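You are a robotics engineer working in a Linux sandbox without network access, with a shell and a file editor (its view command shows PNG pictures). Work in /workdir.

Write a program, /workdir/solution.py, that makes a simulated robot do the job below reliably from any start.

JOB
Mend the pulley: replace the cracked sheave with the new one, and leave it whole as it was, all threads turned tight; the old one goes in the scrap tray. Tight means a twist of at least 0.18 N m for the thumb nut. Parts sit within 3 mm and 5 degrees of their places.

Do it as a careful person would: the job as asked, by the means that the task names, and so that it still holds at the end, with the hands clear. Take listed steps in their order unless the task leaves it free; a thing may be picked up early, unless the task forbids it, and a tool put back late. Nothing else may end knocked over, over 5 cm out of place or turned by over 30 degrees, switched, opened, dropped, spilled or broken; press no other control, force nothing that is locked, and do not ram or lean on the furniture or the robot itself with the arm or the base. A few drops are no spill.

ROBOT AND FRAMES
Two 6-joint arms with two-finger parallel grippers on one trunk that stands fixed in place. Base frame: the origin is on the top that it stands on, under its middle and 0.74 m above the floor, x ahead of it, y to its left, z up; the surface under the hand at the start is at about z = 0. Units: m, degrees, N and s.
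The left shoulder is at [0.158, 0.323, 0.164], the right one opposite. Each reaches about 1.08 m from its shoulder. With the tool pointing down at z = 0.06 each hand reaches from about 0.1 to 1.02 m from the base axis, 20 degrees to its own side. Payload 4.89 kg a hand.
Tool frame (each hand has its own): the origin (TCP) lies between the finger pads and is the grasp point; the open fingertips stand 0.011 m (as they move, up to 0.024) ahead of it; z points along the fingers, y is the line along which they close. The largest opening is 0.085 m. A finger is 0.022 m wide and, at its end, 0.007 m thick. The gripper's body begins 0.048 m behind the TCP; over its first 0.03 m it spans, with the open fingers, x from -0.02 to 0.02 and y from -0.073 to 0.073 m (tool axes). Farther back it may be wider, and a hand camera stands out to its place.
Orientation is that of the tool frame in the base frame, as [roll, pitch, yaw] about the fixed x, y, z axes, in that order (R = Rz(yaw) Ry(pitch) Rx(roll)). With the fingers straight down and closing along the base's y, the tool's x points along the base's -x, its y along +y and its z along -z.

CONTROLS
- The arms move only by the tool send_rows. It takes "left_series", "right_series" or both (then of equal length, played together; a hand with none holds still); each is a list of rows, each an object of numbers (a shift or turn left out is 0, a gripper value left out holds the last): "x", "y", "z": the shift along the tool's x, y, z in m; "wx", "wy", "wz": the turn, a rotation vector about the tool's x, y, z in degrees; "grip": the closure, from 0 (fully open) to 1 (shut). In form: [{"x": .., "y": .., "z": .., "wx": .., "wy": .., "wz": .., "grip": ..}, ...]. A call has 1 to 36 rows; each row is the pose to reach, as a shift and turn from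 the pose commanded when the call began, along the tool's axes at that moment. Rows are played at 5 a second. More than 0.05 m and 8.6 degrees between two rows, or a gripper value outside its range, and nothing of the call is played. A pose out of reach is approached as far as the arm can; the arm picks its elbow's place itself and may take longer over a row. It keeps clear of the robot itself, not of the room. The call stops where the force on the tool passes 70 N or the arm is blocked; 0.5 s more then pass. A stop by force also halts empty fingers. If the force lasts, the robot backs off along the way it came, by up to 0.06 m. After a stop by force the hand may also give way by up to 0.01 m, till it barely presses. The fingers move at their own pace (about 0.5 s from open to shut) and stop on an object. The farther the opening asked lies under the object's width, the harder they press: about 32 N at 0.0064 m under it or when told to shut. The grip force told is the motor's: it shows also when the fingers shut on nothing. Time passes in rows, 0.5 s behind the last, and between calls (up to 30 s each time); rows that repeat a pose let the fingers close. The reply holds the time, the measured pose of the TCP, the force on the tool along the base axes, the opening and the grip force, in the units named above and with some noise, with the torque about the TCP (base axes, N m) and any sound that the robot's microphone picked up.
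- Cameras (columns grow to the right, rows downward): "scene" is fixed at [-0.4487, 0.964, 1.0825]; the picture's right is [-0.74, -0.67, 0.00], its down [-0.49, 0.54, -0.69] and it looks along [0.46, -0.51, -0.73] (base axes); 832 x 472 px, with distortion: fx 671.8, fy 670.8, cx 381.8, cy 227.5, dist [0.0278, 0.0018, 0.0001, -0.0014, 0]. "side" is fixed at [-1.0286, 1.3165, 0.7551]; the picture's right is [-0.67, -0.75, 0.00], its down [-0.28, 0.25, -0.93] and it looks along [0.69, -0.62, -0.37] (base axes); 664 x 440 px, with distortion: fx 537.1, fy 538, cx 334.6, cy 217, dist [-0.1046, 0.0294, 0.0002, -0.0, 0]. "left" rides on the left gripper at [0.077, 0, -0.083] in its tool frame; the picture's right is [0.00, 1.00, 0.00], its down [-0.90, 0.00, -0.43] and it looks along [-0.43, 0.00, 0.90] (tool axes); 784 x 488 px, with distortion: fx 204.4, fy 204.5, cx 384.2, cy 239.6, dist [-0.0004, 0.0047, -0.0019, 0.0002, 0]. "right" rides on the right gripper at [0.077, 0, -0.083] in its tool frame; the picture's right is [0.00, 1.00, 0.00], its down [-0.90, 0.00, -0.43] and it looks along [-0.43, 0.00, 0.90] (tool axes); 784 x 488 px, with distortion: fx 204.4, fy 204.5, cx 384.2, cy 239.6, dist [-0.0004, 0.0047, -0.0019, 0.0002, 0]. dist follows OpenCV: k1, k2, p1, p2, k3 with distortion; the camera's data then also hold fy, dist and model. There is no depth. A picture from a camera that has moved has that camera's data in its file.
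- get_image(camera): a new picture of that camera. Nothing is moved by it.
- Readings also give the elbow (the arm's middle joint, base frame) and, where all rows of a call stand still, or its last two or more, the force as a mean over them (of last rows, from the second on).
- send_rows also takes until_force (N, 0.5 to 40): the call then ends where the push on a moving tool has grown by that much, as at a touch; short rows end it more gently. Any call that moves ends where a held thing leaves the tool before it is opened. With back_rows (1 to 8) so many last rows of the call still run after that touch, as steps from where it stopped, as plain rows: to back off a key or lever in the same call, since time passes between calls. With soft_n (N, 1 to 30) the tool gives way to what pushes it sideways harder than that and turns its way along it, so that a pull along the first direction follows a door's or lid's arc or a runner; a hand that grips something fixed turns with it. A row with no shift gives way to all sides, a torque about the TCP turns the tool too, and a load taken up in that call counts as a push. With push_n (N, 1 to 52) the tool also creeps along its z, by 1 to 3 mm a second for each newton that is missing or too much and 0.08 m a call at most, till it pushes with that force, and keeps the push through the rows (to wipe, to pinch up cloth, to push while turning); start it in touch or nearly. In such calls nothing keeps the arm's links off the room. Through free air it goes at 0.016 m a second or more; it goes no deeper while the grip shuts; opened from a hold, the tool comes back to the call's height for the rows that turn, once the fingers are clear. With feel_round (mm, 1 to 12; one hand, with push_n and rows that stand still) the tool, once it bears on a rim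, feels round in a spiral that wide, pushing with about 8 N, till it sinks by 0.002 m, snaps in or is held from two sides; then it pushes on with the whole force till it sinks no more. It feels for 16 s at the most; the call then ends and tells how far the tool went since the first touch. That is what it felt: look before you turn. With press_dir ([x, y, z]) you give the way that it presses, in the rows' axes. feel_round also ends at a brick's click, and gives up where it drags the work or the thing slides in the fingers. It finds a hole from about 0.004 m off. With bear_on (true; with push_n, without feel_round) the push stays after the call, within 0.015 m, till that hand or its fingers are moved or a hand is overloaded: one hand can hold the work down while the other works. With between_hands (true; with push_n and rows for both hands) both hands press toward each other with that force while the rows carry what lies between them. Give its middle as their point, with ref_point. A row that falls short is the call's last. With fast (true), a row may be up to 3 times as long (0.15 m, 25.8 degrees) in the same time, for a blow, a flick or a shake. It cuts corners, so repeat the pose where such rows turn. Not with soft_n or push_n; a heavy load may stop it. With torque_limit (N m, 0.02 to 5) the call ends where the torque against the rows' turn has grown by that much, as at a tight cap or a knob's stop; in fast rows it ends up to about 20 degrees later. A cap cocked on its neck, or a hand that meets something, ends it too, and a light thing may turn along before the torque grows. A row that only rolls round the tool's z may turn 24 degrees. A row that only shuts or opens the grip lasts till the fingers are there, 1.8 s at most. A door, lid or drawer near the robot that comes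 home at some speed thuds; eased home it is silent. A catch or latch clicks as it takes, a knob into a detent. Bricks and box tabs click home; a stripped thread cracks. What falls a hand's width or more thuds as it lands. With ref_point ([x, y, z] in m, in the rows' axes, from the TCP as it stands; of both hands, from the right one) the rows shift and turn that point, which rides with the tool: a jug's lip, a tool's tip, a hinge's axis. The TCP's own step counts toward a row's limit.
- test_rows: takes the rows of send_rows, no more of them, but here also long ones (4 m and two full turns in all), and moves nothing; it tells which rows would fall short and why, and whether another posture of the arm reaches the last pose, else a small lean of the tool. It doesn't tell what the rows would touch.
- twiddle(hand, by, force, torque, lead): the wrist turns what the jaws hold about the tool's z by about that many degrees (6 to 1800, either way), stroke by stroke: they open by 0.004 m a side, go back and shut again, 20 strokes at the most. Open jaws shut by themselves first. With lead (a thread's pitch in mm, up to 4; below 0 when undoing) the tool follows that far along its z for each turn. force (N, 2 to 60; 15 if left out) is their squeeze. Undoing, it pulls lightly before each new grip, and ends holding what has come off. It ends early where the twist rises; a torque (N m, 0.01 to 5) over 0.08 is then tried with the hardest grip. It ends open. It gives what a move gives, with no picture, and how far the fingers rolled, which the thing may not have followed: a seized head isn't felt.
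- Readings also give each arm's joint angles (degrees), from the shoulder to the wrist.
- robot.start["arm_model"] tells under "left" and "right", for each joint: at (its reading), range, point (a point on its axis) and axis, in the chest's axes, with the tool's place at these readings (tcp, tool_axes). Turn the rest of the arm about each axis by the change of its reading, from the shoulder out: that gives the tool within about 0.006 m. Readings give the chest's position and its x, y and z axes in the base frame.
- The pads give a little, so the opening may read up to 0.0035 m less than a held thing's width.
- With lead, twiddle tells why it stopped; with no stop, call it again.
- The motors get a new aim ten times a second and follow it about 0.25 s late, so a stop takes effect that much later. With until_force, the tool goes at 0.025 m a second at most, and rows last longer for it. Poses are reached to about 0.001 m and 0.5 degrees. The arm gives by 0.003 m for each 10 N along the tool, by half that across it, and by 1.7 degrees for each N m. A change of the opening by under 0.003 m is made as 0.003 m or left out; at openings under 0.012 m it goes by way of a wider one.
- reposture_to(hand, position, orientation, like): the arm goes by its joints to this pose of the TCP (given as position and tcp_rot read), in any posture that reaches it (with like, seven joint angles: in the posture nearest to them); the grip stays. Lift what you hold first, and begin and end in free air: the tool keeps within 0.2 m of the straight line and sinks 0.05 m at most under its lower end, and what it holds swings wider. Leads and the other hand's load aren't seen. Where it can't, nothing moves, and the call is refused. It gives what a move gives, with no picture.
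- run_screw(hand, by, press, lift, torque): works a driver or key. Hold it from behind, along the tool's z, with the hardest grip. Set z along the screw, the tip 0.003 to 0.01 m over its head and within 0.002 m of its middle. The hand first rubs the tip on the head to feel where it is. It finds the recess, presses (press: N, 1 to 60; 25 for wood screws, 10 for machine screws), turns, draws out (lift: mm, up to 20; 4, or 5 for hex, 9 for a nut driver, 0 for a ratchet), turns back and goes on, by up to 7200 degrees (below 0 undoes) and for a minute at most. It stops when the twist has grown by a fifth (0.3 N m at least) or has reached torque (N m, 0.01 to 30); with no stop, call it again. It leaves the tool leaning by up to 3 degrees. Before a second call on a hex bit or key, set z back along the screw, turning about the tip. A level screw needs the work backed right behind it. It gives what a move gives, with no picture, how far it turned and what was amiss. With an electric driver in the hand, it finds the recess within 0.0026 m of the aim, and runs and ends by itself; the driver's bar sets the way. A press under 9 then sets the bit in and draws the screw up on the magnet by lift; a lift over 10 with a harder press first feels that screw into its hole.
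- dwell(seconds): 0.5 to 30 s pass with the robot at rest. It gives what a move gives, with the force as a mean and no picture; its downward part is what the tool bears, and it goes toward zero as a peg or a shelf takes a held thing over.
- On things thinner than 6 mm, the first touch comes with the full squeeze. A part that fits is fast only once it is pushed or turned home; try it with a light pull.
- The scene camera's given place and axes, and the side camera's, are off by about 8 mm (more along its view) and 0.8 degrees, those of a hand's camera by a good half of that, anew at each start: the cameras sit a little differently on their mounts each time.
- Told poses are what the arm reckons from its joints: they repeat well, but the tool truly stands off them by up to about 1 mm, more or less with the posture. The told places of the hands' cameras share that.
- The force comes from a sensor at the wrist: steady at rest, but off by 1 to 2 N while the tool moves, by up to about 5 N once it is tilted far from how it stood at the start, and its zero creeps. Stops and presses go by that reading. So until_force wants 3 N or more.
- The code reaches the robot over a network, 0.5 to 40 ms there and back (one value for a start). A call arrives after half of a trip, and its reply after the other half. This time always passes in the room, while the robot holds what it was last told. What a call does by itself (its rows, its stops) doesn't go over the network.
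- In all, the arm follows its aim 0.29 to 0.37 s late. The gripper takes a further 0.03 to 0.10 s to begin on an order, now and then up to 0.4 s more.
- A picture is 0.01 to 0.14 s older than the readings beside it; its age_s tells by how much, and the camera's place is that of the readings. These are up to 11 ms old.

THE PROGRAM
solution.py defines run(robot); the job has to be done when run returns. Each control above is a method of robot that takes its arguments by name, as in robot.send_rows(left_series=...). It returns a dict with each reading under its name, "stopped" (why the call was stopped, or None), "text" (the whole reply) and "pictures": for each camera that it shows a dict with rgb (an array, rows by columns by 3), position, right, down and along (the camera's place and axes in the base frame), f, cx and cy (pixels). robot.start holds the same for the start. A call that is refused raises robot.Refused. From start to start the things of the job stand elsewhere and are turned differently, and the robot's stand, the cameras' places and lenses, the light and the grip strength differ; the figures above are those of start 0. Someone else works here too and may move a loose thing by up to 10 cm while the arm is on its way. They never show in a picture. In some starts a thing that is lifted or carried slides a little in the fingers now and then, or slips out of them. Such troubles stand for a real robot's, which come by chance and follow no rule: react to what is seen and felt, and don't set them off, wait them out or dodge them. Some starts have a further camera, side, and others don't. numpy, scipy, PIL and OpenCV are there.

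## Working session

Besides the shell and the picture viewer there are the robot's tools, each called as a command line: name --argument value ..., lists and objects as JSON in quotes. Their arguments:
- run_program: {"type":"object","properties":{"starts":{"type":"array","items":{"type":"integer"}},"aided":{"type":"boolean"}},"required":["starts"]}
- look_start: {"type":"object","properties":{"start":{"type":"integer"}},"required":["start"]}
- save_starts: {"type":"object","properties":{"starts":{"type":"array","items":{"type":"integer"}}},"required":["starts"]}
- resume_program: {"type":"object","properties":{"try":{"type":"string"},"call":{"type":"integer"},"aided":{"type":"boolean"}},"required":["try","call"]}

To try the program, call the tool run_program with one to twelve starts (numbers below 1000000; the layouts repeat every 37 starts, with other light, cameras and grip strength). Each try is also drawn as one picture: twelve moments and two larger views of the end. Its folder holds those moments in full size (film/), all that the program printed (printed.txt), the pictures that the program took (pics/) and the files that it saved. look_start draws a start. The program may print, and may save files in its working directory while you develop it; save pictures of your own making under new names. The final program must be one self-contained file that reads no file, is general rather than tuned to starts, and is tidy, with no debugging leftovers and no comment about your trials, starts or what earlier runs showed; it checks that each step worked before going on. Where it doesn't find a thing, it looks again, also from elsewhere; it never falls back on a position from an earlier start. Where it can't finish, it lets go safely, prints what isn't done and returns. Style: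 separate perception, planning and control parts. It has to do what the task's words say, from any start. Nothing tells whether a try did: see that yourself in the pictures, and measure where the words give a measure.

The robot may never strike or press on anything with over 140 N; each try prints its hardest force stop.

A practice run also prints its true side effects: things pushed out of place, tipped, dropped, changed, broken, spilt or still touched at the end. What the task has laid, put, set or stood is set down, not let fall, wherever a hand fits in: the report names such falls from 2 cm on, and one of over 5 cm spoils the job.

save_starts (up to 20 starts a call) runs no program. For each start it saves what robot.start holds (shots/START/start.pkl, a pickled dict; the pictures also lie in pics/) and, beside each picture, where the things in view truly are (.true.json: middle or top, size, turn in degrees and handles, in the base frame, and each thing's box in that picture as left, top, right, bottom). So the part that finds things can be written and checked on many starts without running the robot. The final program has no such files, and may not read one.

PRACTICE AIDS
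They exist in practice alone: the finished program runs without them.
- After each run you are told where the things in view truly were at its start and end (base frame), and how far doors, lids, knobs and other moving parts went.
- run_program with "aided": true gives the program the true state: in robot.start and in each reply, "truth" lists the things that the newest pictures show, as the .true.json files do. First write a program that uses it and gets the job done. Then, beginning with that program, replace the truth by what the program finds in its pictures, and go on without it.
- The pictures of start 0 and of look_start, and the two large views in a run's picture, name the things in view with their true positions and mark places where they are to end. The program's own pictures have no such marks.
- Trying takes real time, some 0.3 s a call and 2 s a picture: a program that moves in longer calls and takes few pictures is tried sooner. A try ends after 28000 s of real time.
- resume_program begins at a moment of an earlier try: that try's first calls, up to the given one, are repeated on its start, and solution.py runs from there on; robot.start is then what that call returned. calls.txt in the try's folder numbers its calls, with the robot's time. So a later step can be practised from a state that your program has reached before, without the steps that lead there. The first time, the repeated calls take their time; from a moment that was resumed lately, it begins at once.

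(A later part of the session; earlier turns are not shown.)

View /workdir/runs/020_start51/film.png

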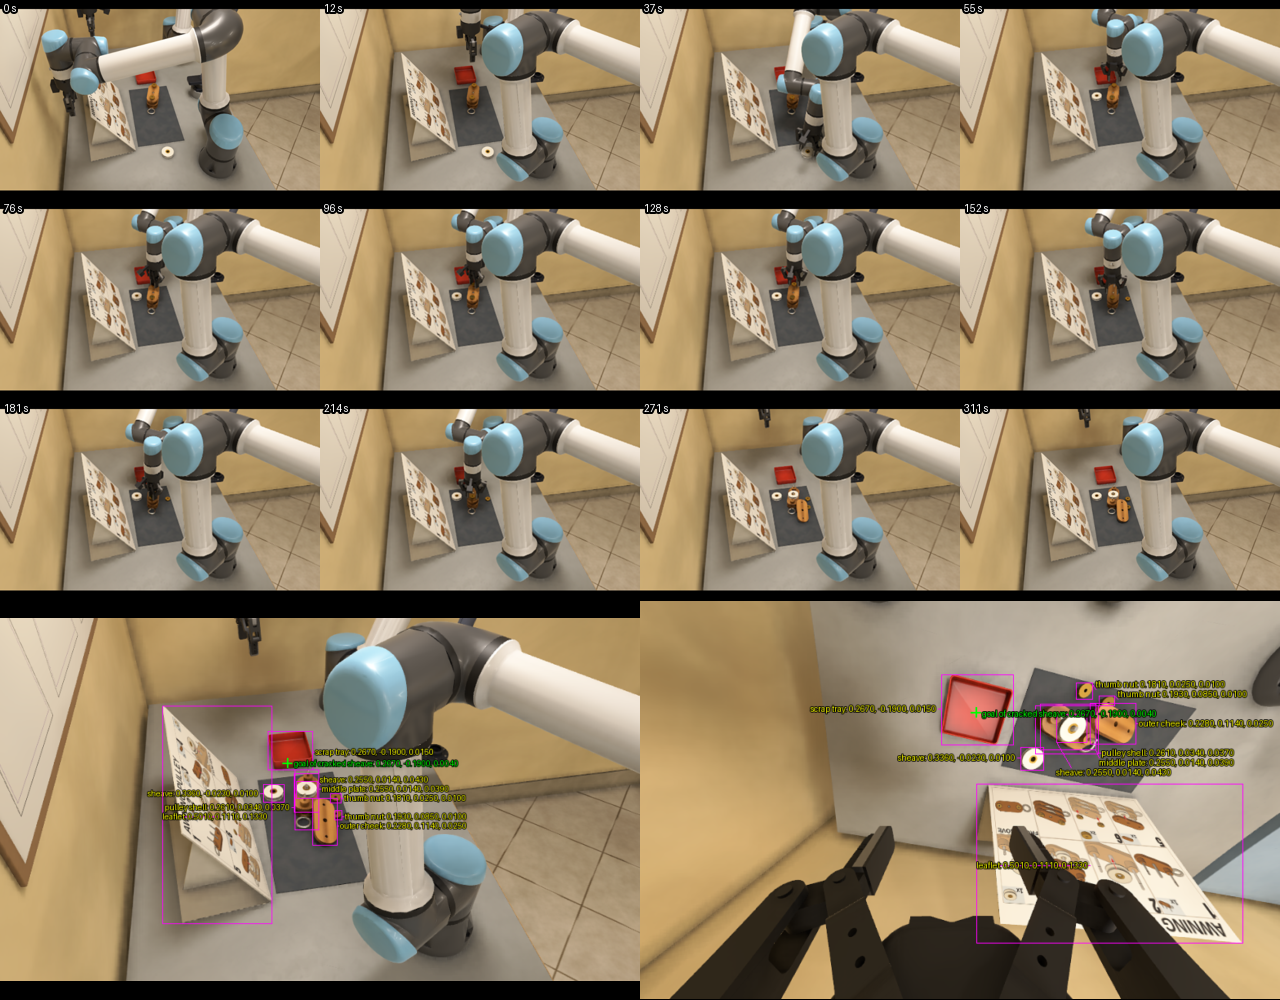

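```bash
cd /workdir && wc -l src/*.py && cat src/a_base.py
```

```text
   241 src/a_base.py
   512 src/b_vision.py
   488 src/c_plan.py
   145 src/d_control.py
   629 src/e_task.py
  2015 total
"""Mend the pulley: change its cracked sheave for the new one and scrap the old one.

The file has five parts: geometry and the model of the things, perception, planning,
control, and the job itself. Units are metres, degrees, newtons and newton metres.
"""
import heapq
import itertools
from collections import namedtuple
from contextlib import suppress
from functools import partial

import cv2
import numpy as np
from scipy.spatial.transform import Rotation


# ======================================================================================
# Geometry and the model of the things
# ======================================================================================

UP = np.array([0.0, 0.0, 1.0])


class Trouble(Exception):
    """A step that can't be done; the text says which."""


def frame(position=(0, 0, 0), rotation=None):
    pose = np.eye(4)
    pose[:3, 3] = position
    if rotation is not None:
        pose[:3, :3] = rotation
    return pose


def turn(axis, degrees):
    return Rotation.from_euler(axis, degrees, degrees=True).as_matrix()


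def flat(x, y, z, yaw=0.0):
    """The pose of a thing that lies level."""
    return frame((x, y, z), turn("z", yaw))


def twist(six):
    """The pose given by a shift and a rotation vector in radians."""
    return frame(six[:3], Rotation.from_rotvec(six[3:]).as_matrix())


def inverse(pose):
    return frame(-pose[:3, :3].T @ pose[:3, 3], pose[:3, :3].T)


def carry(pose, points):
    return np.asarray(points) @ pose[:3, :3].T + pose[:3, 3]


def shifted(pose, by):
    """The pose moved along the base axes."""
    return frame(pose[:3, 3] + by, pose[:3, :3])


def at_height(pose, z):
    return shifted(pose, (z - pose[2, 3]) * UP)


def swung(pose, centre, degrees):
    """The pose turned about the upright through a point."""
    return flat(*centre[:2], 0, degrees) @ frame((-centre[0], -centre[1], 0)) @ pose


def yaw_of(pose):
    return np.degrees(np.arctan2(pose[1, 0], pose[0, 0]))


def wrap(degrees, period=360.0):
    return (degrees + period / 2) % period - period / 2


def apart(a, b):
    """The level distance between two poses."""
    return float(np.hypot(*(a[:2, 3] - b[:2, 3])))


def angle_between(a, b):
    return np.degrees(Rotation.from_matrix(a[:3, :3].T @ b[:3, :3]).magnitude())


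def pointing_down(yaw, tilt=0.0):
    """Tool axes with the camera on the side away from yaw; tilt leans the tips toward yaw."""
    return turn("z", yaw) @ np.diag([-1.0, 1.0, -1.0]) @ turn("y", -tilt)


# An upright prism whose outline lies `radius` from a stretch of the x axis, x -/+ half.
# Each mark is a circle on its top: (x, radius, stuff inside).
Solid = namedtuple("Solid", "stuff x half radius bottom top marks", defaults=((),))

MAT_TOP, MAT_HALF = 0.003, (0.11, 0.18)
WALL_AHEAD, EDGE_RIGHT = 0.43, 0.61  # from the middle of the mat, at the least
WALL_BEYOND = 0.08  # from the table's right edge to the wall
TRAY_TOP, TRAY_FLOOR, TRAY_HALF = 0.030, 0.004, (0.065, 0.055)
LEAFLET_HALF, LEAFLET_TOP, LEAFLET_LEAN, LEAFLET_DEPTH = 0.21, 0.265, 0.165, 0.195
PLATE_HALF, PLATE_RADIUS, PLATE_TOP, SPACER_TOP = 0.036, 0.028, 0.009, 0.024
SHEAVE_RADIUS, SHEAVE_TOP = 0.026, 0.014
NUT_RADIUS, NUT_TOP, NUT_PITCH = 0.013, 0.013, 0.001
THREAD = 0.0057  # a nut that is only laid on its stud stands this high over its seat
STUDS, STUD_TOP, AXLE_TOP, EYE_X = (-0.046, 0.046), 0.069, 0.057, 0.085


def plate(marks=()):
    return Solid("wood", 0, PLATE_HALF, PLATE_RADIUS, 0, PLATE_TOP, marks)


def spacers(bored):
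    return [Solid("wood", x, 0, 0.012, PLATE_TOP, SPACER_TOP, ((x, 0.0036, "hole"),) * bored) for x in STUDS]


def pin(x, radius, bottom, top):
    """A steel pin; lower down it mirrors the wood and gives no edge."""
    return [Solid("mirror", x, 0, radius, bottom, top - 0.011), Solid("steel", x, 0, radius, top - 0.011, top)]


def sheave(stuff):
    return [Solid(stuff, 0, 0, SHEAVE_RADIUS - 0.0002, 0, SHEAVE_TOP, ((0, 0.0099, "brass"), (0, 0.006, "hole")))]


AXLE_HOLE = (0, 0.0055, "hole")
SHAPES = {
    "shell": [plate(), *spacers(False), *pin(0, 0.0039, PLATE_TOP, AXLE_TOP),
              *(solid for x in STUDS for solid in pin(x, 0.0027, SPACER_TOP, STUD_TOP - 0.0007))],
    "middle plate": [plate((AXLE_HOLE,)), *spacers(True)],
    "cheek": [plate((AXLE_HOLE, *((x, 0.0036, "hole") for x in STUDS)))],
    "sheave": sheave("white"),
    "cracked sheave": sheave("olive"),
    "nut": [Solid("brass", 0, 0, NUT_RADIUS - 0.0004, 0, NUT_TOP, ((0, 0.0032, "hole"),))],
}
PLATES = ("shell", "middle plate", "cheek")


class Part:
    """A part of the pulley. `place` is "pulley", "loose", "hand" or "tray"."""

    def __init__(self, name, shape, x, z, place="pulley"):
        self.name, self.shape, self.place = name, shape, place
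        self.seat = flat(x, 0, z)
        self.raised = 0.0
        self.pose = None

    @property
    def is_plate(self):
        return self.shape in PLATES

    @property
    def width(self):
        return 2 * (PLATE_RADIUS if self.is_plate else NUT_RADIUS if self.shape == "nut" else SHEAVE_RADIUS)

    @property
    def height(self):
        return max(solid.top for solid in SHAPES[self.shape])

    def discs(self):
        """The outline as discs in the part's own frame: x, y, z, radius."""
        xs = np.linspace(-PLATE_HALF, PLATE_HALF, 5) if self.is_plate else [0.0]
        return np.array([(x, 0, 0, self.width / 2) for x in xs])


class Bench:
    """What is known of the things on the table."""

    def __init__(self):
        self.mat = self.leaflet = self.walls = self.tray = self.pulley = None
        self.layers = [Part("lower sheave", "cracked sheave", 0, PLATE_TOP),
                       Part("middle plate", "middle plate", 0, SPACER_TOP),
                       Part("upper sheave", "sheave", 0, SPACER_TOP + PLATE_TOP),
                       Part("outer cheek", "cheek", 0, 2 * SPACER_TOP)]
        self.nuts = [Part(f"{name} thumb nut", "nut", x, 2 * SPACER_TOP + PLATE_TOP)
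                     for name, x in zip(("first", "second"), STUDS)]
        self.spare = Part("new sheave", "sheave", 0, PLATE_TOP, "loose")
        self.parts = [*self.layers, self.spare, *self.nuts]

    def at(self, *places):
        return [part for part in self.parts if part.place in places and (part.pose is not None or part.place == "pulley")]

    def plate_levels(self):
        """The heights of the undersides of the plates now in the pulley, over its foot."""
        return sorted([0.0] + [part.seat[2, 3] for part in self.at("pulley") if part.is_plate])

    def mat_margin(self, points):
        """How far inside the mat's edge each point lies; below zero it is outside."""
        local = carry(inverse(self.mat), points)
        return np.min(np.subtract(MAT_HALF, np.abs(local[..., :2])), -1)

    def ground(self, point):
        return MAT_TOP if self.mat is None or self.mat_margin(np.append(point[:2], 0)) > 0 else 0.0

    def posts(self, without=()):
        """The loose things as upright cylinders: x, y, radius, top. Without the tray, its rim stays."""
        posts = [np.zeros((0, 4))]

        def add(pose, points, radius, top):
            posts.append([(*carry(pose, (x, y, 0))[:2], radius, pose[2, 3] + top) for x, y in points])

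        if self.pulley is not None and "pulley" not in without:
            top = STUD_TOP + 0.001 + max(nut.raised for nut in self.nuts)
            add(self.pulley, [(x, 0) for x in np.linspace(-PLATE_HALF, PLATE_HALF, 5)], PLATE_RADIUS + 0.001, top)
            add(self.pulley, [(-EYE_X, 0), (EYE_X, 0)], 0.021, PLATE_TOP)
        if self.tray is not None and "tray" not in without:
            cover = [(x, y) for x in np.linspace(-0.05, 0.05, 4) for y in np.linspace(-0.04, 0.04, 4)]
            add(self.tray, cover, 0.021, TRAY_TOP)
        elif self.tray is not None:
            rim = [np.multiply(TRAY_HALF, point) for t in np.linspace(-1, 1, 12) for point in ((t, -1), (t, 1), (-1, t), (1, t))]
            add(self.tray, rim, 0.005, TRAY_TOP)
        for part in self.at("loose"):
            if part not in without:
                add(part.pose, part.discs()[:, :2], part.width / 2, part.height)
        return np.vstack(posts)


class Body:
    """A rigid thing. Its pose is `rest` in its parent's frame, moved by `offset`.

    `play` tells how far each of the six numbers of the offset may be expected to go.
    """

    def __init__(self, shape, rest, play, parent=None):
        self.shape, self.solids = shape, SHAPES.get(shape, [])
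        self.rest, self.parent = rest, parent
        self.play = np.array(play, float) * [1, 1, 1, *[np.pi / 180] * 3]
        if self.solids and shape not in PLATES:
            self.play[5] = 1e-6  # the turn of a round thing about its axis can't be seen
        self.offset = np.zeros(6)
        self.support = 0.0
        self.seen = 0

    @property
    def pose(self):
        own = self.rest @ twist(self.offset)
        return own if self.parent is None else self.parent.pose @ own

    def chain(self):
        return [self] + ([] if self.parent is None else self.parent.chain())
```

```bash
cd /workdir && cat src/b_vision.py
```

```text
# ======================================================================================
# Perception
# ======================================================================================

CAMERA_MOUNT = frame((0.077, 0.0, -0.0824),
                     np.array([[0.0, -0.9026, -0.4305], [1.0, 0.0, 0.0], [0.0, -0.4305, 0.9026]]))

# The mix of red, green and blue that is greater in the first stuff than in the second.
WARM, BRIGHT, YELLOW = (1.0, 0.0, -1.0), (0.4, 0.4, 0.4), (-1.3, 1.9, -0.6)
CONTRAST = {
    ("wood", "ground"): WARM, ("wood", "steel"): WARM, ("wood", "hole"): (1.0, 0.3, -0.3),
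    ("wood", "olive"): (1.0, 0.0, 0.0),
    ("brass", "ground"): WARM, ("brass", "steel"): WARM, ("brass", "white"): WARM,
    ("brass", "hole"): (0.7, 0.6, -0.3), ("brass", "olive"): (0.6, 0.6, 0.0),
    ("brass", "wood"): YELLOW,
    ("white", "ground"): BRIGHT, ("white", "wood"): (0.0, 0.2, 1.0), ("white", "olive"): BRIGHT,
    ("olive", "ground"): (1.0, 0.5, -1.5),
    ("brass", "knurl"): (0.0, 1.0, -0.3), ("white", "groove"): BRIGHT,
}
STUFFS = ["ground", "hole", "wood", "brass", "steel", "white", "olive", "knurl", "groove", "mirror"]
FLANKS = {"brass": "knurl", "white": "groove", "olive": "groove"}
MIXES = np.zeros((len(STUFFS), len(STUFFS), 3))
for (_more, _less), _mix in CONTRAST.items():
    MIXES[STUFFS.index(_more), STUFFS.index(_less)] = _mix
    MIXES[STUFFS.index(_less), STUFFS.index(_more)] = np.negative(_mix)


def finger_tip(opening):
    """How far the fingertips stand ahead of the TCP at this opening."""
    swing = 0.0375 - (0.085 - opening) / 2
    return 0.0105 + np.sqrt(0.0571 ** 2 - swing ** 2) - 0.043


def box_corners(*spans):
    return np.array(list(itertools.product(*spans)))


def balance_white(rgb):
    """The picture with its colour cast taken out, judged by its greyest parts."""
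    image = np.asarray(rgb, np.float32)
    pixels = cv2.resize(image, None, fx=0.125, fy=0.125, interpolation=cv2.INTER_AREA).reshape(-1, 3)
    pixels = pixels[(pixels.min(1) > 35) & (pixels.max(1) < 245)]
    if len(pixels) < 50:
        return image
    hue = np.log(pixels / pixels[:, 1:2])
    cast = np.array([0.06, 0.0, -0.1])
    for width in (0.15, 0.08, 0.05, 0.04):
        weight = np.exp(-0.5 * ((hue - cast) ** 2).sum(1) / width ** 2) + 1e-9
        cast = weight @ hue / weight.sum()
    return image * np.exp(-cast).astype(np.float32)


class View:
    """A picture and where it was taken from. For a hand's camera that is tool and mount."""

    def __init__(self, picture, tool=None, mount=None, opening=None):
        self.image = balance_white(picture["rgb"])
        self.focal = np.array([picture["f"], picture.get("fy", picture["f"])])
        self.centre = np.array([picture["cx"], picture["cy"]])
        self.dist = list(picture.get("dist", [0.0] * 5))
        axes = np.array([picture[name] for name in ("right", "down", "along")]).T
        self.told = frame(picture["position"], axes)
        self.tool, self.mount = tool, mount
        self.clear = np.ones(self.image.shape[:2], np.uint8)
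        if tool is not None:
            self.mask_gripper(opening)

    @property
    def pose(self):
        return self.told if self.tool is None else self.tool @ self.mount.pose

    def project(self, points):
        """Pixels of base-frame points; those outside the lens's field land far off."""
        local = carry(inverse(self.pose), points)
        x, y = np.moveaxis(local[..., :2] / np.maximum(local[..., 2:], 1e-3), -1, 0)
        r2 = x * x + y * y
        k1, k2, p1, p2, k3 = self.dist
        gain = 1 + r2 * (k1 + r2 * (k2 + r2 * k3))
        bent = np.stack([x * gain + 2 * p1 * x * y + p2 * (r2 + 2 * x * x),
                         y * gain + 2 * p2 * x * y + p1 * (r2 + 2 * y * y)], -1)
        field = 1.3 * ((self.centre / self.focal) ** 2).sum()
        return np.where((r2 < field)[..., None], bent * self.focal + self.centre, -1e4)

    def mask_gripper(self, opening):
        tip, inner = finger_tip(opening), opening / 2
        blocks = [box_corners((-0.022, 0.022), (-0.04, 0.04), (-0.066, -0.054))]
        for side in (-1, 1):
            pad = box_corners((-0.0125, 0.0125), (side * (inner - 0.0005), side * (inner + 0.009)),
                              (tip - 0.04, tip + 0.001))
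            knuckle = box_corners((-0.016, 0.016), (side * inner, side * (inner + 0.024)),
                                  (tip - 0.05, tip - 0.03))
            root = box_corners((-0.021, 0.021), (side * 0.005, side * 0.075), (-0.066, -0.056))
            blocks += [np.vstack([pad, knuckle]), np.vstack([knuckle, root])]
        for block in blocks:
            local = carry(inverse(self.mount.pose), block)
            pixels = local[:, :2] / np.maximum(local[:, 2:], 0.005) * self.focal + self.centre
            cv2.fillConvexPoly(self.clear, cv2.convexHull(np.int32(np.round(pixels))), 0)
        self.clear = cv2.erode(self.clear, np.ones((5, 5), np.uint8))

    def sample(self, pixels, image=None):
        return cv2.remap(self.image if image is None else image, np.float32(pixels), None,
                         cv2.INTER_LINEAR, borderMode=cv2.BORDER_CONSTANT)

    def shows(self, pixels):
        return self.sample(pixels, self.clear * np.uint8(255)) == 255


# ---- Fitting bodies to the edges in pictures -----------------------------------------

def outline(x, half, radius, step):
    """Points round a stadium in its plane, and the outward normals there."""
    angles = (np.arange(n := max(16, 2 * int(np.pi * radius / step))) + 0.5) * 2 * np.pi / n + np.pi / 2
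    normals = np.stack([np.cos(angles), np.sin(angles), 0 * angles], 1)
    points = radius * normals + np.outer(x + half * np.sign(normals[:, 0]), (1, 0, 0))
    if half:
        along = np.linspace(x - half, x + half, int(2 * half / step))
        for side in (-1, 1):
            points = np.vstack([points, np.outer(along, (1, 0, 0)) + (0, side * radius, 0)])
            normals = np.vstack([normals, np.tile((0, side, 0), (len(along), 1))])
    return points, normals


def entry_depth(solid, eye, rays):
    """How far along each ray the solid begins, in its own frame; inf where it is missed."""
    rays = np.where(np.abs(rays) < 1e-9, 1e-9, rays)

    def slab(axis, low, high):
        a, b = (low - eye[axis]) / rays[:, axis], (high - eye[axis]) / rays[:, axis]
        return np.minimum(a, b), np.maximum(a, b)

    spans = []
    for x in {solid.x - solid.half, solid.x + solid.half}:
        start = eye[:2] - (x, 0)
        a, b = (rays[:, :2] ** 2).sum(1), rays[:, :2] @ start
        square = b * b - a * (start @ start - solid.radius ** 2)
        root = np.sqrt(np.maximum(square, 0))
        spans.append((np.where(square > 0, (-b - root) / a, np.inf), (-b + root) / a))
    if solid.half:
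        (x0, x1), (y0, y1) = slab(0, solid.x - solid.half, solid.x + solid.half), slab(1, -solid.radius, solid.radius)
        spans.append((np.maximum(x0, y0), np.minimum(x1, y1)))
    z0, z1 = slab(2, solid.bottom, solid.top)
    depths = [np.where(np.maximum(a, z0) < np.minimum(b, z1), np.maximum(a, z0), np.inf) for a, b in spans]
    return np.min(depths, 0)


def first_hit(bodies, eye, targets):
    """The stuff that is seen toward each target, and its depth (1 is at the target)."""
    depth, stuff = np.full(len(targets), np.inf), np.zeros(len(targets), int)
    for body in bodies:
        back = inverse(body.pose)
        own_eye = carry(back, eye)
        rays = carry(back, targets) - own_eye
        for solid in body.solids:
            entry = entry_depth(solid, own_eye, rays)
            hit = (entry < depth) & (entry > 0)
            depth[hit], stuff[hit] = entry[hit], STUFFS.index(solid.stuff)
            spot = own_eye + rays * np.where(hit, entry, 0)[:, None]
            on_top = hit & (spot[:, 2] > solid.top - 1e-5)
            if solid.stuff in FLANKS:
                stuff[hit & ~on_top] = STUFFS.index(FLANKS[solid.stuff])
            for x, radius, inside in solid.marks:
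                stuff[on_top & (np.hypot(spot[:, 0] - x, spot[:, 1]) < radius)] = STUFFS.index(inside)
    return stuff, depth


def contour(body, eye, step):
    """Points of a body's silhouettes and marks in its frame, with tangents and normals."""
    eye = carry(inverse(body.pose), eye)
    pieces = []
    for solid in body.solids:
        points, normals = outline(solid.x, solid.half, solid.radius, step)
        facing = ((eye - points) * normals).sum(1) > 0
        pieces.append((points + solid.top * UP, np.cross(UP, normals), normals))
        pieces.append((points[facing] + solid.bottom * UP, np.cross(UP, normals[facing]), normals[facing]))
        for x, radius, _ in solid.marks:
            points, normals = outline(x, 0, radius, step)
            pieces.append((points + solid.top * UP, np.cross(UP, normals), normals))
        toward = eye[:2] - (solid.x, 0)
        if not solid.half and np.hypot(*toward) > 3 * solid.radius:
            heights = np.arange(solid.bottom + step, solid.top - step / 2, step)
            for side in (-1, 1):
                angle = np.arctan2(*toward[::-1]) + side * np.arccos(solid.radius / np.hypot(*toward))
                normal = np.array([np.cos(angle), np.sin(angle), 0])
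                points = (solid.x, 0, 0) + solid.radius * normal + np.outer(heights, UP)
                pieces.append((points, np.tile(UP, (len(points), 1)), np.tile(normal, (len(points), 1))))
    return [np.vstack(column) for column in zip(*pieces)]


Edges = namedtuple("Edges", "view body points normals pixels weights")


def match_edges(view, body, scene, reach):
    """Find the body's visible edges in the picture, up to `reach` pixels from where they are due."""
    eye, pose = view.pose[:3, 3], body.pose
    pixel_size = np.linalg.norm(eye - pose[:3, 3]) / view.focal[0]
    own, tangents, outward = contour(body, eye, 2.0 * pixel_size)
    points, tangents, outward = carry(pose, own), tangents @ pose[:3, :3].T, outward @ pose[:3, :3].T
    sight = points - eye
    across = np.cross(sight, tangents)
    across *= (np.sign((across * outward).sum(1)) / (np.linalg.norm(across, axis=1) + 1e-12))[:, None]
    across *= np.linalg.norm(sight, axis=1)[:, None] / view.focal[0]
    probes = np.vstack([points + k * across for k in (-1.2, -0.2, 0.2, 1.2)])
    stuff, depth = (a.reshape(4, -1) for a in first_hit(scene, eye, probes))
    mixes = MIXES[stuff[1], stuff[2]]
    due = view.project(points)
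    along = view.project(points + 1e-4 * tangents) - due
    along /= np.linalg.norm(along, axis=1)[:, None] + 1e-12
    normals = along[:, ::-1] * (1, -1)
    normals *= np.sign((normals * (view.project(points + across) - due)).sum(1))[:, None]
    keep = ((stuff[0] == stuff[1]) & (stuff[2] == stuff[3]) & mixes.any(1)
            & (depth[1:3].min(0) > 0.985) & (depth[1] < 1.05))
    keep &= view.shows(due[:, None] + normals[:, None] * np.array([[-2.0], [2.0]])).all(1)
    own, due, along, normals, mixes = (a[keep] for a in (own, due, along, normals, mixes))
    if not len(own):
        return Edges(view, body, own, normals, due, np.zeros(0))

    steps = np.arange(-reach - 1.5, reach + 1.6, 0.5)
    line = due[:, None] + normals[:, None] * steps[:, None]
    colours = sum(view.sample(line + k * along[:, None]) for k in (-0.8, 0, 0.8)) / 3
    profile = cv2.GaussianBlur(np.einsum("nkc,nc->nk", colours, mixes), (5, 1), 1.0, sigmaY=0.01)
    fall = (profile[:, :-4] - profile[:, 4:]) / 2
    steps = steps[2:-2]
    peak = (fall[:, 1:-1] >= fall[:, :-2]) & (fall[:, 1:-1] > fall[:, 2:])
    best = np.argmax(peak * fall[:, 1:-1] * np.exp(-0.5 * (steps[1:-1] / reach) ** 2), 1) + 1
    rows = np.arange(len(own))
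    before, here, after = (fall[rows, best + k] for k in (-1, 0, 1))
    found = steps[best] + np.clip(0.25 * (before - after) / np.minimum(before - 2 * here + after, -1e-6), -0.5, 0.5)
    weights = peak[rows, best - 1] * np.clip((here - 2.5) / 8, 0, 1)
    return Edges(view, body, own, normals, due + normals * found[:, None], weights)


def misfit(edges):
    """How far each edge lies outside its model, in pixels."""
    due = edges.view.project(carry(edges.body.pose, edges.points))
    return ((edges.pixels - due) * edges.normals).sum(1)


def refine(matches, free, spread):
    """One robust Gauss-Newton step on the offsets of the free bodies."""
    column = {body: slice(6 * i, 6 * i + 6) for i, body in enumerate(free)}
    prior = np.concatenate([body.play for body in free]) ** -2
    hessian, gradient = np.diag(prior), -prior * np.concatenate([body.offset for body in free])
    for edges in matches:
        view, points = edges.view, carry(edges.body.pose, edges.points)
        due, errors = view.project(points), misfit(edges)
        slope = np.stack([((view.project(points + 1e-5 * axis) - due) * edges.normals).sum(1) / 1e-5
                          for axis in np.eye(3)], 1)
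        jacobian = np.zeros((len(points), len(prior)))
        for body, sign in [(b, 1) for b in edges.body.chain()] + [(view.mount, -1)]:
            if body in column:
                pose = view.pose if body is view.mount else body.pose
                moment = np.cross(points - pose[:3, 3], slope)
                jacobian[:, column[body]] = sign * np.hstack([slope @ pose[:3, :3], moment @ pose[:3, :3]])
        weights = edges.weights / (1 + (errors / spread) ** 2) ** 2
        hessian += jacobian.T @ (jacobian * weights[:, None])
        gradient += jacobian.T @ (weights * errors)
    step = np.linalg.solve(hessian, gradient)
    for body, where in column.items():
        body.offset = body.offset + step[where]


def fit(views, scene, free, reaches=(5, 3, 2, 1.5)):
    """Move the free bodies till the scene's edges lie on those of the pictures.

    Leaves in each body how many edge points were in sight and the share of them found.
    """
    moving = [body for body in scene if any(link in free for link in body.chain())]
    for reach in reaches:
        matches = [match_edges(view, body, scene, reach) for view in views for body in moving]
        for spread in (reach, reach / 2, reach / 2):
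            refine(matches, free, spread)
    for body in moving:
        found = np.concatenate([(np.abs(misfit(e)) < 0.9) & (e.weights > 0.1) for e in matches if e.body is body])
        body.seen, body.support = len(found), found.sum() / max(len(found), 1)
    return matches


# ---- Seeking things anywhere in a picture --------------------------------------------

# A shade of the picture is greater at the inner points than at the outer ones.
Probe = namedtuple("Probe", "shade inner outer")
Sighting = namedtuple("Sighting", "score x y yaw")


def shades(view):
    """Four measures of each pixel, scaled so that a clear edge is a step of one or more."""
    red, green, blue = np.moveaxis(cv2.GaussianBlur(view.image, (0, 0), 0.7), 2, 0)
    total, light = red + green + blue + 40, np.log(green + blue + 20) / 0.22
    return {"warm": np.clip(np.minimum(red - blue, 3.5 * (green - blue)) / total, 0, 0.3) / 0.13,
            "red": np.clip((red + blue - 2 * green) / total, 0, 0.4) / 0.2,
            "light": light, "dark": -light}


def rings(shade, inner, outer, z, half=0.0):
    """A probe between two stadium outlines (circles, if half is 0) at a height."""
    points, normals = outline(0, half, 0.02, 0.009)
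    core = points - 0.02 * normals + z * UP
    return Probe(shade, core + inner * normals, core + outer * normals)


def border(shade, corners, gap, sides=range(4)):
    """A probe across the sides of a flat four-sided figure."""
    corners = np.array(corners, float)
    inner, outer = [], []
    for i in sides:
        a, b, c = (corners[(i + k) % 4] for k in range(3))
        inward = gap * (c - b) / np.linalg.norm(c - b)
        points = np.linspace(a, b, 14)[1:-1]
        inner.append(points + inward)
        outer.append(points - inward)
    return Probe(shade, np.vstack(inner), np.vstack(outer))


def oblong(half, z):
    return [(sx * half[0], sy * half[1], z) for sx, sy in ((-1, -1), (-1, 1), (1, 1), (1, -1))]


def probes_for(shape, z):
    """The probes for a part whose underside is at height z."""
    top = z + SHAPES[shape][0].top
    if shape in PLATES:
        probe = rings("warm", PLATE_RADIUS - 0.004, PLATE_RADIUS + 0.004, top, PLATE_HALF)
        off_sheave = np.abs(probe.inner[:, 0]) > 0.015
        return [Probe("warm", probe.inner[off_sheave], probe.outer[off_sheave])]
    if shape == "nut":
        return [rings("warm", 0.009, 0.018, top), rings("warm", 0.009, 0.022, top), rings("light", 0.008, 0, top)]
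    if shape == "sheave":
        return [rings("warm", 0.008, 0.015, top), rings("warm", 0.008, 0.021, top),
                rings("light", 0.021, 0.031, top), rings("light", 0.016, 0.002, top)]
    return [rings("light", 0.008, 0.015, top), rings("warm", 0.008, 0.02, top), rings("warm", 0.021, 0.032, top)]


MAT_PROBES = [border("dark", oblong(MAT_HALF, MAT_TOP), 0.006)]
EDGE_PROBES = [border("warm", [(-0.3, 0, 0), (0.3, 0, 0), (0.3, -1, 0), (-0.3, -1, 0)], 0.01, [0])]
TRAY_PROBES = [border("red", oblong(TRAY_HALF, TRAY_TOP), 0.005)]
LEAFLET_FACE = [(LEAFLET_LEAN, -LEAFLET_HALF, LEAFLET_TOP), (0, -LEAFLET_HALF, 0),
                (0, LEAFLET_HALF, 0), (LEAFLET_LEAN, LEAFLET_HALF, LEAFLET_TOP)]
LEAFLET_PROBES = [border("light", LEAFLET_FACE, 0.006, [1]), border("light", LEAFLET_FACE, 0.006, [0, 2])]


def seek(views, probes, centre, span, yaws=(0,), cell=0.002, count=4):
    """The places within `span` of `centre` where the probes answer best, best first."""
    reach = int(max(np.hypot(*p.outer[:, :2].T).max() for p in probes) / cell) + 8
    size = 2 * int(span / cell) + 1
    line = (np.arange(size + 2 * reach) - reach - size // 2) * cell
    plane = np.stack(np.meshgrid(centre[0] + line, centre[1] + line, [0.0], indexing="ij"), -1)[:, :, 0]
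    scores = np.zeros((len(yaws), size, size), np.float32)
    for view in views:
        images, levels = shades(view), {}

        def window(shade, point):
            key = (shade, round(point[2], 3))
            if key not in levels:
                pixels = view.project(plane + key[1] * UP)
                levels[key] = np.where(view.shows(pixels), view.sample(pixels, images[shade]), np.nan)
            i, j = np.round(point[:2] / cell).astype(int) + reach
            return levels[key][i:i + size, j:j + size]

        for k, yaw in enumerate(yaws):
            spin = turn("z", yaw).T
            for probe in probes:
                for inner, outer in zip(probe.inner @ spin, probe.outer @ spin):
                    step = window(probe.shade, inner) - window(probe.shade, outer)
                    step = np.where(step == step, np.clip(step, -1, 1), 0)
                    scores[k] += step / (len(views) * len(probes) * len(probe.inner))
    # A saturated answer is a plateau; smoothing puts the peak in its middle.
    scores = np.array([cv2.GaussianBlur(score, (0, 0), 0.8) for score in scores])
    best, which, found = scores.max(0), scores.argmax(0), []
    for _ in range(count):
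        i, j = np.unravel_index(best.argmax(), best.shape)
        found.append(Sighting(float(best[i, j]), *plane[i + reach, j + reach, :2], yaws[which[i, j]]))
        cv2.circle(best, (int(j), int(i)), int(0.02 / cell), -1, -1)
    return found


# ---- Reading the things' poses from pictures -----------------------------------------

FIXED = (1e-6,) * 6
ON_PINS = (0.0006, 0.0006, 0.0002, 0.05, 0.05, 0.6)
ON_THREAD = (0.0002, 0.0002, 0.0005, 0.05, 0.05, 0.05)
ON_TABLE = (0.02, 0.02, 0.001, 0.2, 0.2, 10)
ANY_HEIGHT = (0.02, 0.02, 0.012, 0.5, 0.5, 10)


class Perception:
    """Finds the things in views, and notes on the bench where they are."""

    def __init__(self, bench):
        self.bench = bench

    def stack(self, pose, play=ON_TABLE):
        """The pulley as it now is: its shell, and a body for each part in it."""
        shell = Body("shell", pose, play)
        bodies = {"shell": shell}
        for part in self.bench.at("pulley"):
            seat = shifted(part.seat, part.raised * UP)
            bodies[part] = Body(part.shape, seat, ON_THREAD if part.shape == "nut" else ON_PINS, shell)
        return bodies

    def backdrop(self, without=None):
        """Bodies for what may hide a thing or lie behind it."""
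        bodies = [Body(part.shape, part.pose, FIXED) for part in self.bench.at("loose") if part is not without]
        if self.bench.pulley is not None and without != "pulley":
            bodies += self.stack(self.bench.pulley).values()
        return bodies

    def taken(self, sighting, without):
        """Whether something else is known to lie at that place."""
        others = [part.pose for part in self.bench.at("loose", "tray") if part is not without]
        if without != "pulley" and self.bench.pulley is not None:
            others += [self.bench.pulley @ part.seat for part in self.bench.at("pulley")] + [self.bench.pulley]
        return any(apart(pose, flat(sighting.x, sighting.y, 0)) < 0.015 for pose in others)

    def room(self, views):
        """Find the mat, the leaflet and the walls ahead and to the right."""
        mat = seek(views, MAT_PROBES, (0.25, 0.1), 0.24, np.arange(-12, 13, 2), 0.004, 1)[0]
        if mat.score < 0.3:
            return False
        beyond = (mat.x + MAT_HALF[0] + 0.165, mat.y)
        leaflet = seek(views, LEAFLET_PROBES, beyond, 0.15, np.arange(-14, 15, 2), 0.005, 1)[0]
        if leaflet.score < 0.2:
            return False
        edge = seek(views, EDGE_PROBES, (mat.x + 0.1, mat.y - EDGE_RIGHT), 0.06, cell=0.004, count=1)[0]
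        self.bench.walls = mat.x + WALL_AHEAD, (edge.y if edge.score > 0.3 else mat.y - EDGE_RIGHT) - WALL_BEYOND
        self.bench.mat = flat(mat.x, mat.y, 0, mat.yaw)
        self.bench.leaflet = flat(leaflet.x, leaflet.y, 0, leaflet.yaw)
        return True

    def tray(self, view, centre, span):
        tray = seek([view], TRAY_PROBES, centre, span, np.arange(0, 180, 5), 0.003, 1)[0]
        if tray.score > 0.45:
            self.bench.tray = flat(tray.x, tray.y, 0, tray.yaw)
        return tray.score > 0.45

    def pulley(self, view, centre, span, play=ON_TABLE, also=()):
        """Find the pulley; gives its bodies and their edges, or None. `also` is fitted with it."""
        bench = self.bench
        level = bench.plate_levels()[-1]
        known = 90.0 if bench.pulley is None else yaw_of(bench.pulley)
        guesses = [] if bench.pulley is None else [Sighting(1.0, *bench.pulley[:2, 3], known)]
        sightings = seek([view], probes_for("shell", MAT_TOP + level), centre, span, known + np.arange(-90, 90, 5))
        for sighting in [s for s in sightings if s.score > 0.3 and not self.taken(s, "pulley")] + guesses:
            foot = bench.ground((sighting.x, sighting.y))
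            bodies = self.stack(flat(sighting.x, sighting.y, foot, sighting.yaw), play)
            free = [*bodies.values(), *also]
            edges = fit([view], free + self.backdrop("pulley"), free, (7, 4, 2.5, 1.5))
            top = max((b for b in bodies.values() if b.shape in PLATES), key=lambda b: b.pose[2, 3])
            if top.support > 0.6 and top.seen > 25 and abs(bodies["shell"].offset[2]) < 0.003 + play[2]:
                self.note_pulley(bodies)
                return bodies, edges
        return None

    def note_pulley(self, bodies):
        pose = bodies["shell"].pose
        self.bench.pulley = flat(*pose[:3, 3], yaw_of(pose))
        for part in self.bench.at("pulley"):
            part.pose = flat(*bodies[part].pose[:3, 3], yaw_of(bodies[part].pose))

    def sightings(self, view, part, centre, span):
        """Likely places of a part that lies on the table."""
        known = 90.0 if part.pose is None else yaw_of(part.pose)
        yaws = known + np.arange(-90, 90, 5) if part.is_plate else (known,)
        found = seek([view], probes_for(part.shape, MAT_TOP), centre, span, yaws, count=6)
        return [s for s in found if s.score > 0.35 and not self.taken(s, part)]

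    def part(self, view, part, centre, span, play=ON_TABLE):
        """Find a part on the table or in the tray; gives its body and edges, or None."""
        for sighting in self.sightings(view, part, centre, span):
            foot = TRAY_FLOOR if part.place == "tray" else self.bench.ground((sighting.x, sighting.y))
            body = Body(part.shape, flat(sighting.x, sighting.y, foot, sighting.yaw), play)
            edges = fit([view], [body] + self.backdrop(part), [body], (6, 4, 2.5, 1.5))
            if body.support > 0.55 and body.seen > 15 and abs(body.offset[2]) < 0.004 + play[2]:
                part.pose = flat(*body.pose[:3, 3], yaw_of(body.pose))
                return {part: body}, edges
        return None

    def is_discoloured(self, view, sheave):
        """Whether a sheave's face has the cracked one's dull yellow instead of white."""
        ring, _ = outline(0, 0, 0.018, 0.003)
        pixels = view.project(carry(sheave.pose, ring + SHEAVE_TOP * UP))[None]
        colours = view.sample(pixels)[view.shows(pixels)]
        return len(colours) > 10 and np.median(colours[:, 2] / (colours[:, 1] + 1)) < 0.7

    def in_hand(self, view, part, grip):
        """A body for the held part, which may have slid or swung between the pads."""
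        slide = 0.001 if part.shape == "nut" else 0.003
        body = Body(part.shape, grip, (0.003, 0.0004, slide, 0.3, 4, 0.5), Body("tool", view.tool, FIXED))
        fit([view], [body] + self.backdrop(), [body], (6, 4, 2.5, 1.5))
        return body

    def calibrate(self, findings):
        """Fit a hand camera's mount to several views of one thing; False if they disagree.

        Each finding is a view with the bodies and edges that were found in it.
        """
        views, bodies = [view for view, _, _ in findings], findings[0][1]
        same = {body: bodies[key] for _, own, _ in findings for key, body in own.items()}
        edges = [e._replace(body=same[e.body]) for _, _, own in findings for e in own]
        mount = views[0].mount
        before, free = mount.offset, [*bodies.values(), mount]
        for body in bodies.values():
            body.play[2] = min(body.play[2], 0.0007)
        for spread in (50, 50, 10, 4, 2):
            refine(edges, free, spread)
        edges = fit(views, list(bodies.values()), free, (2.5, 1.5))
        shares = [np.mean(np.concatenate([np.abs(misfit(e)) < 0.9 for e in edges if e.view is view])) for view in views]
        agreed = min(shares) > 0.6 and np.all(np.abs(mount.offset) < 3.5 * mount.play)
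        if not agreed:
            mount.offset = before
        return agreed
```

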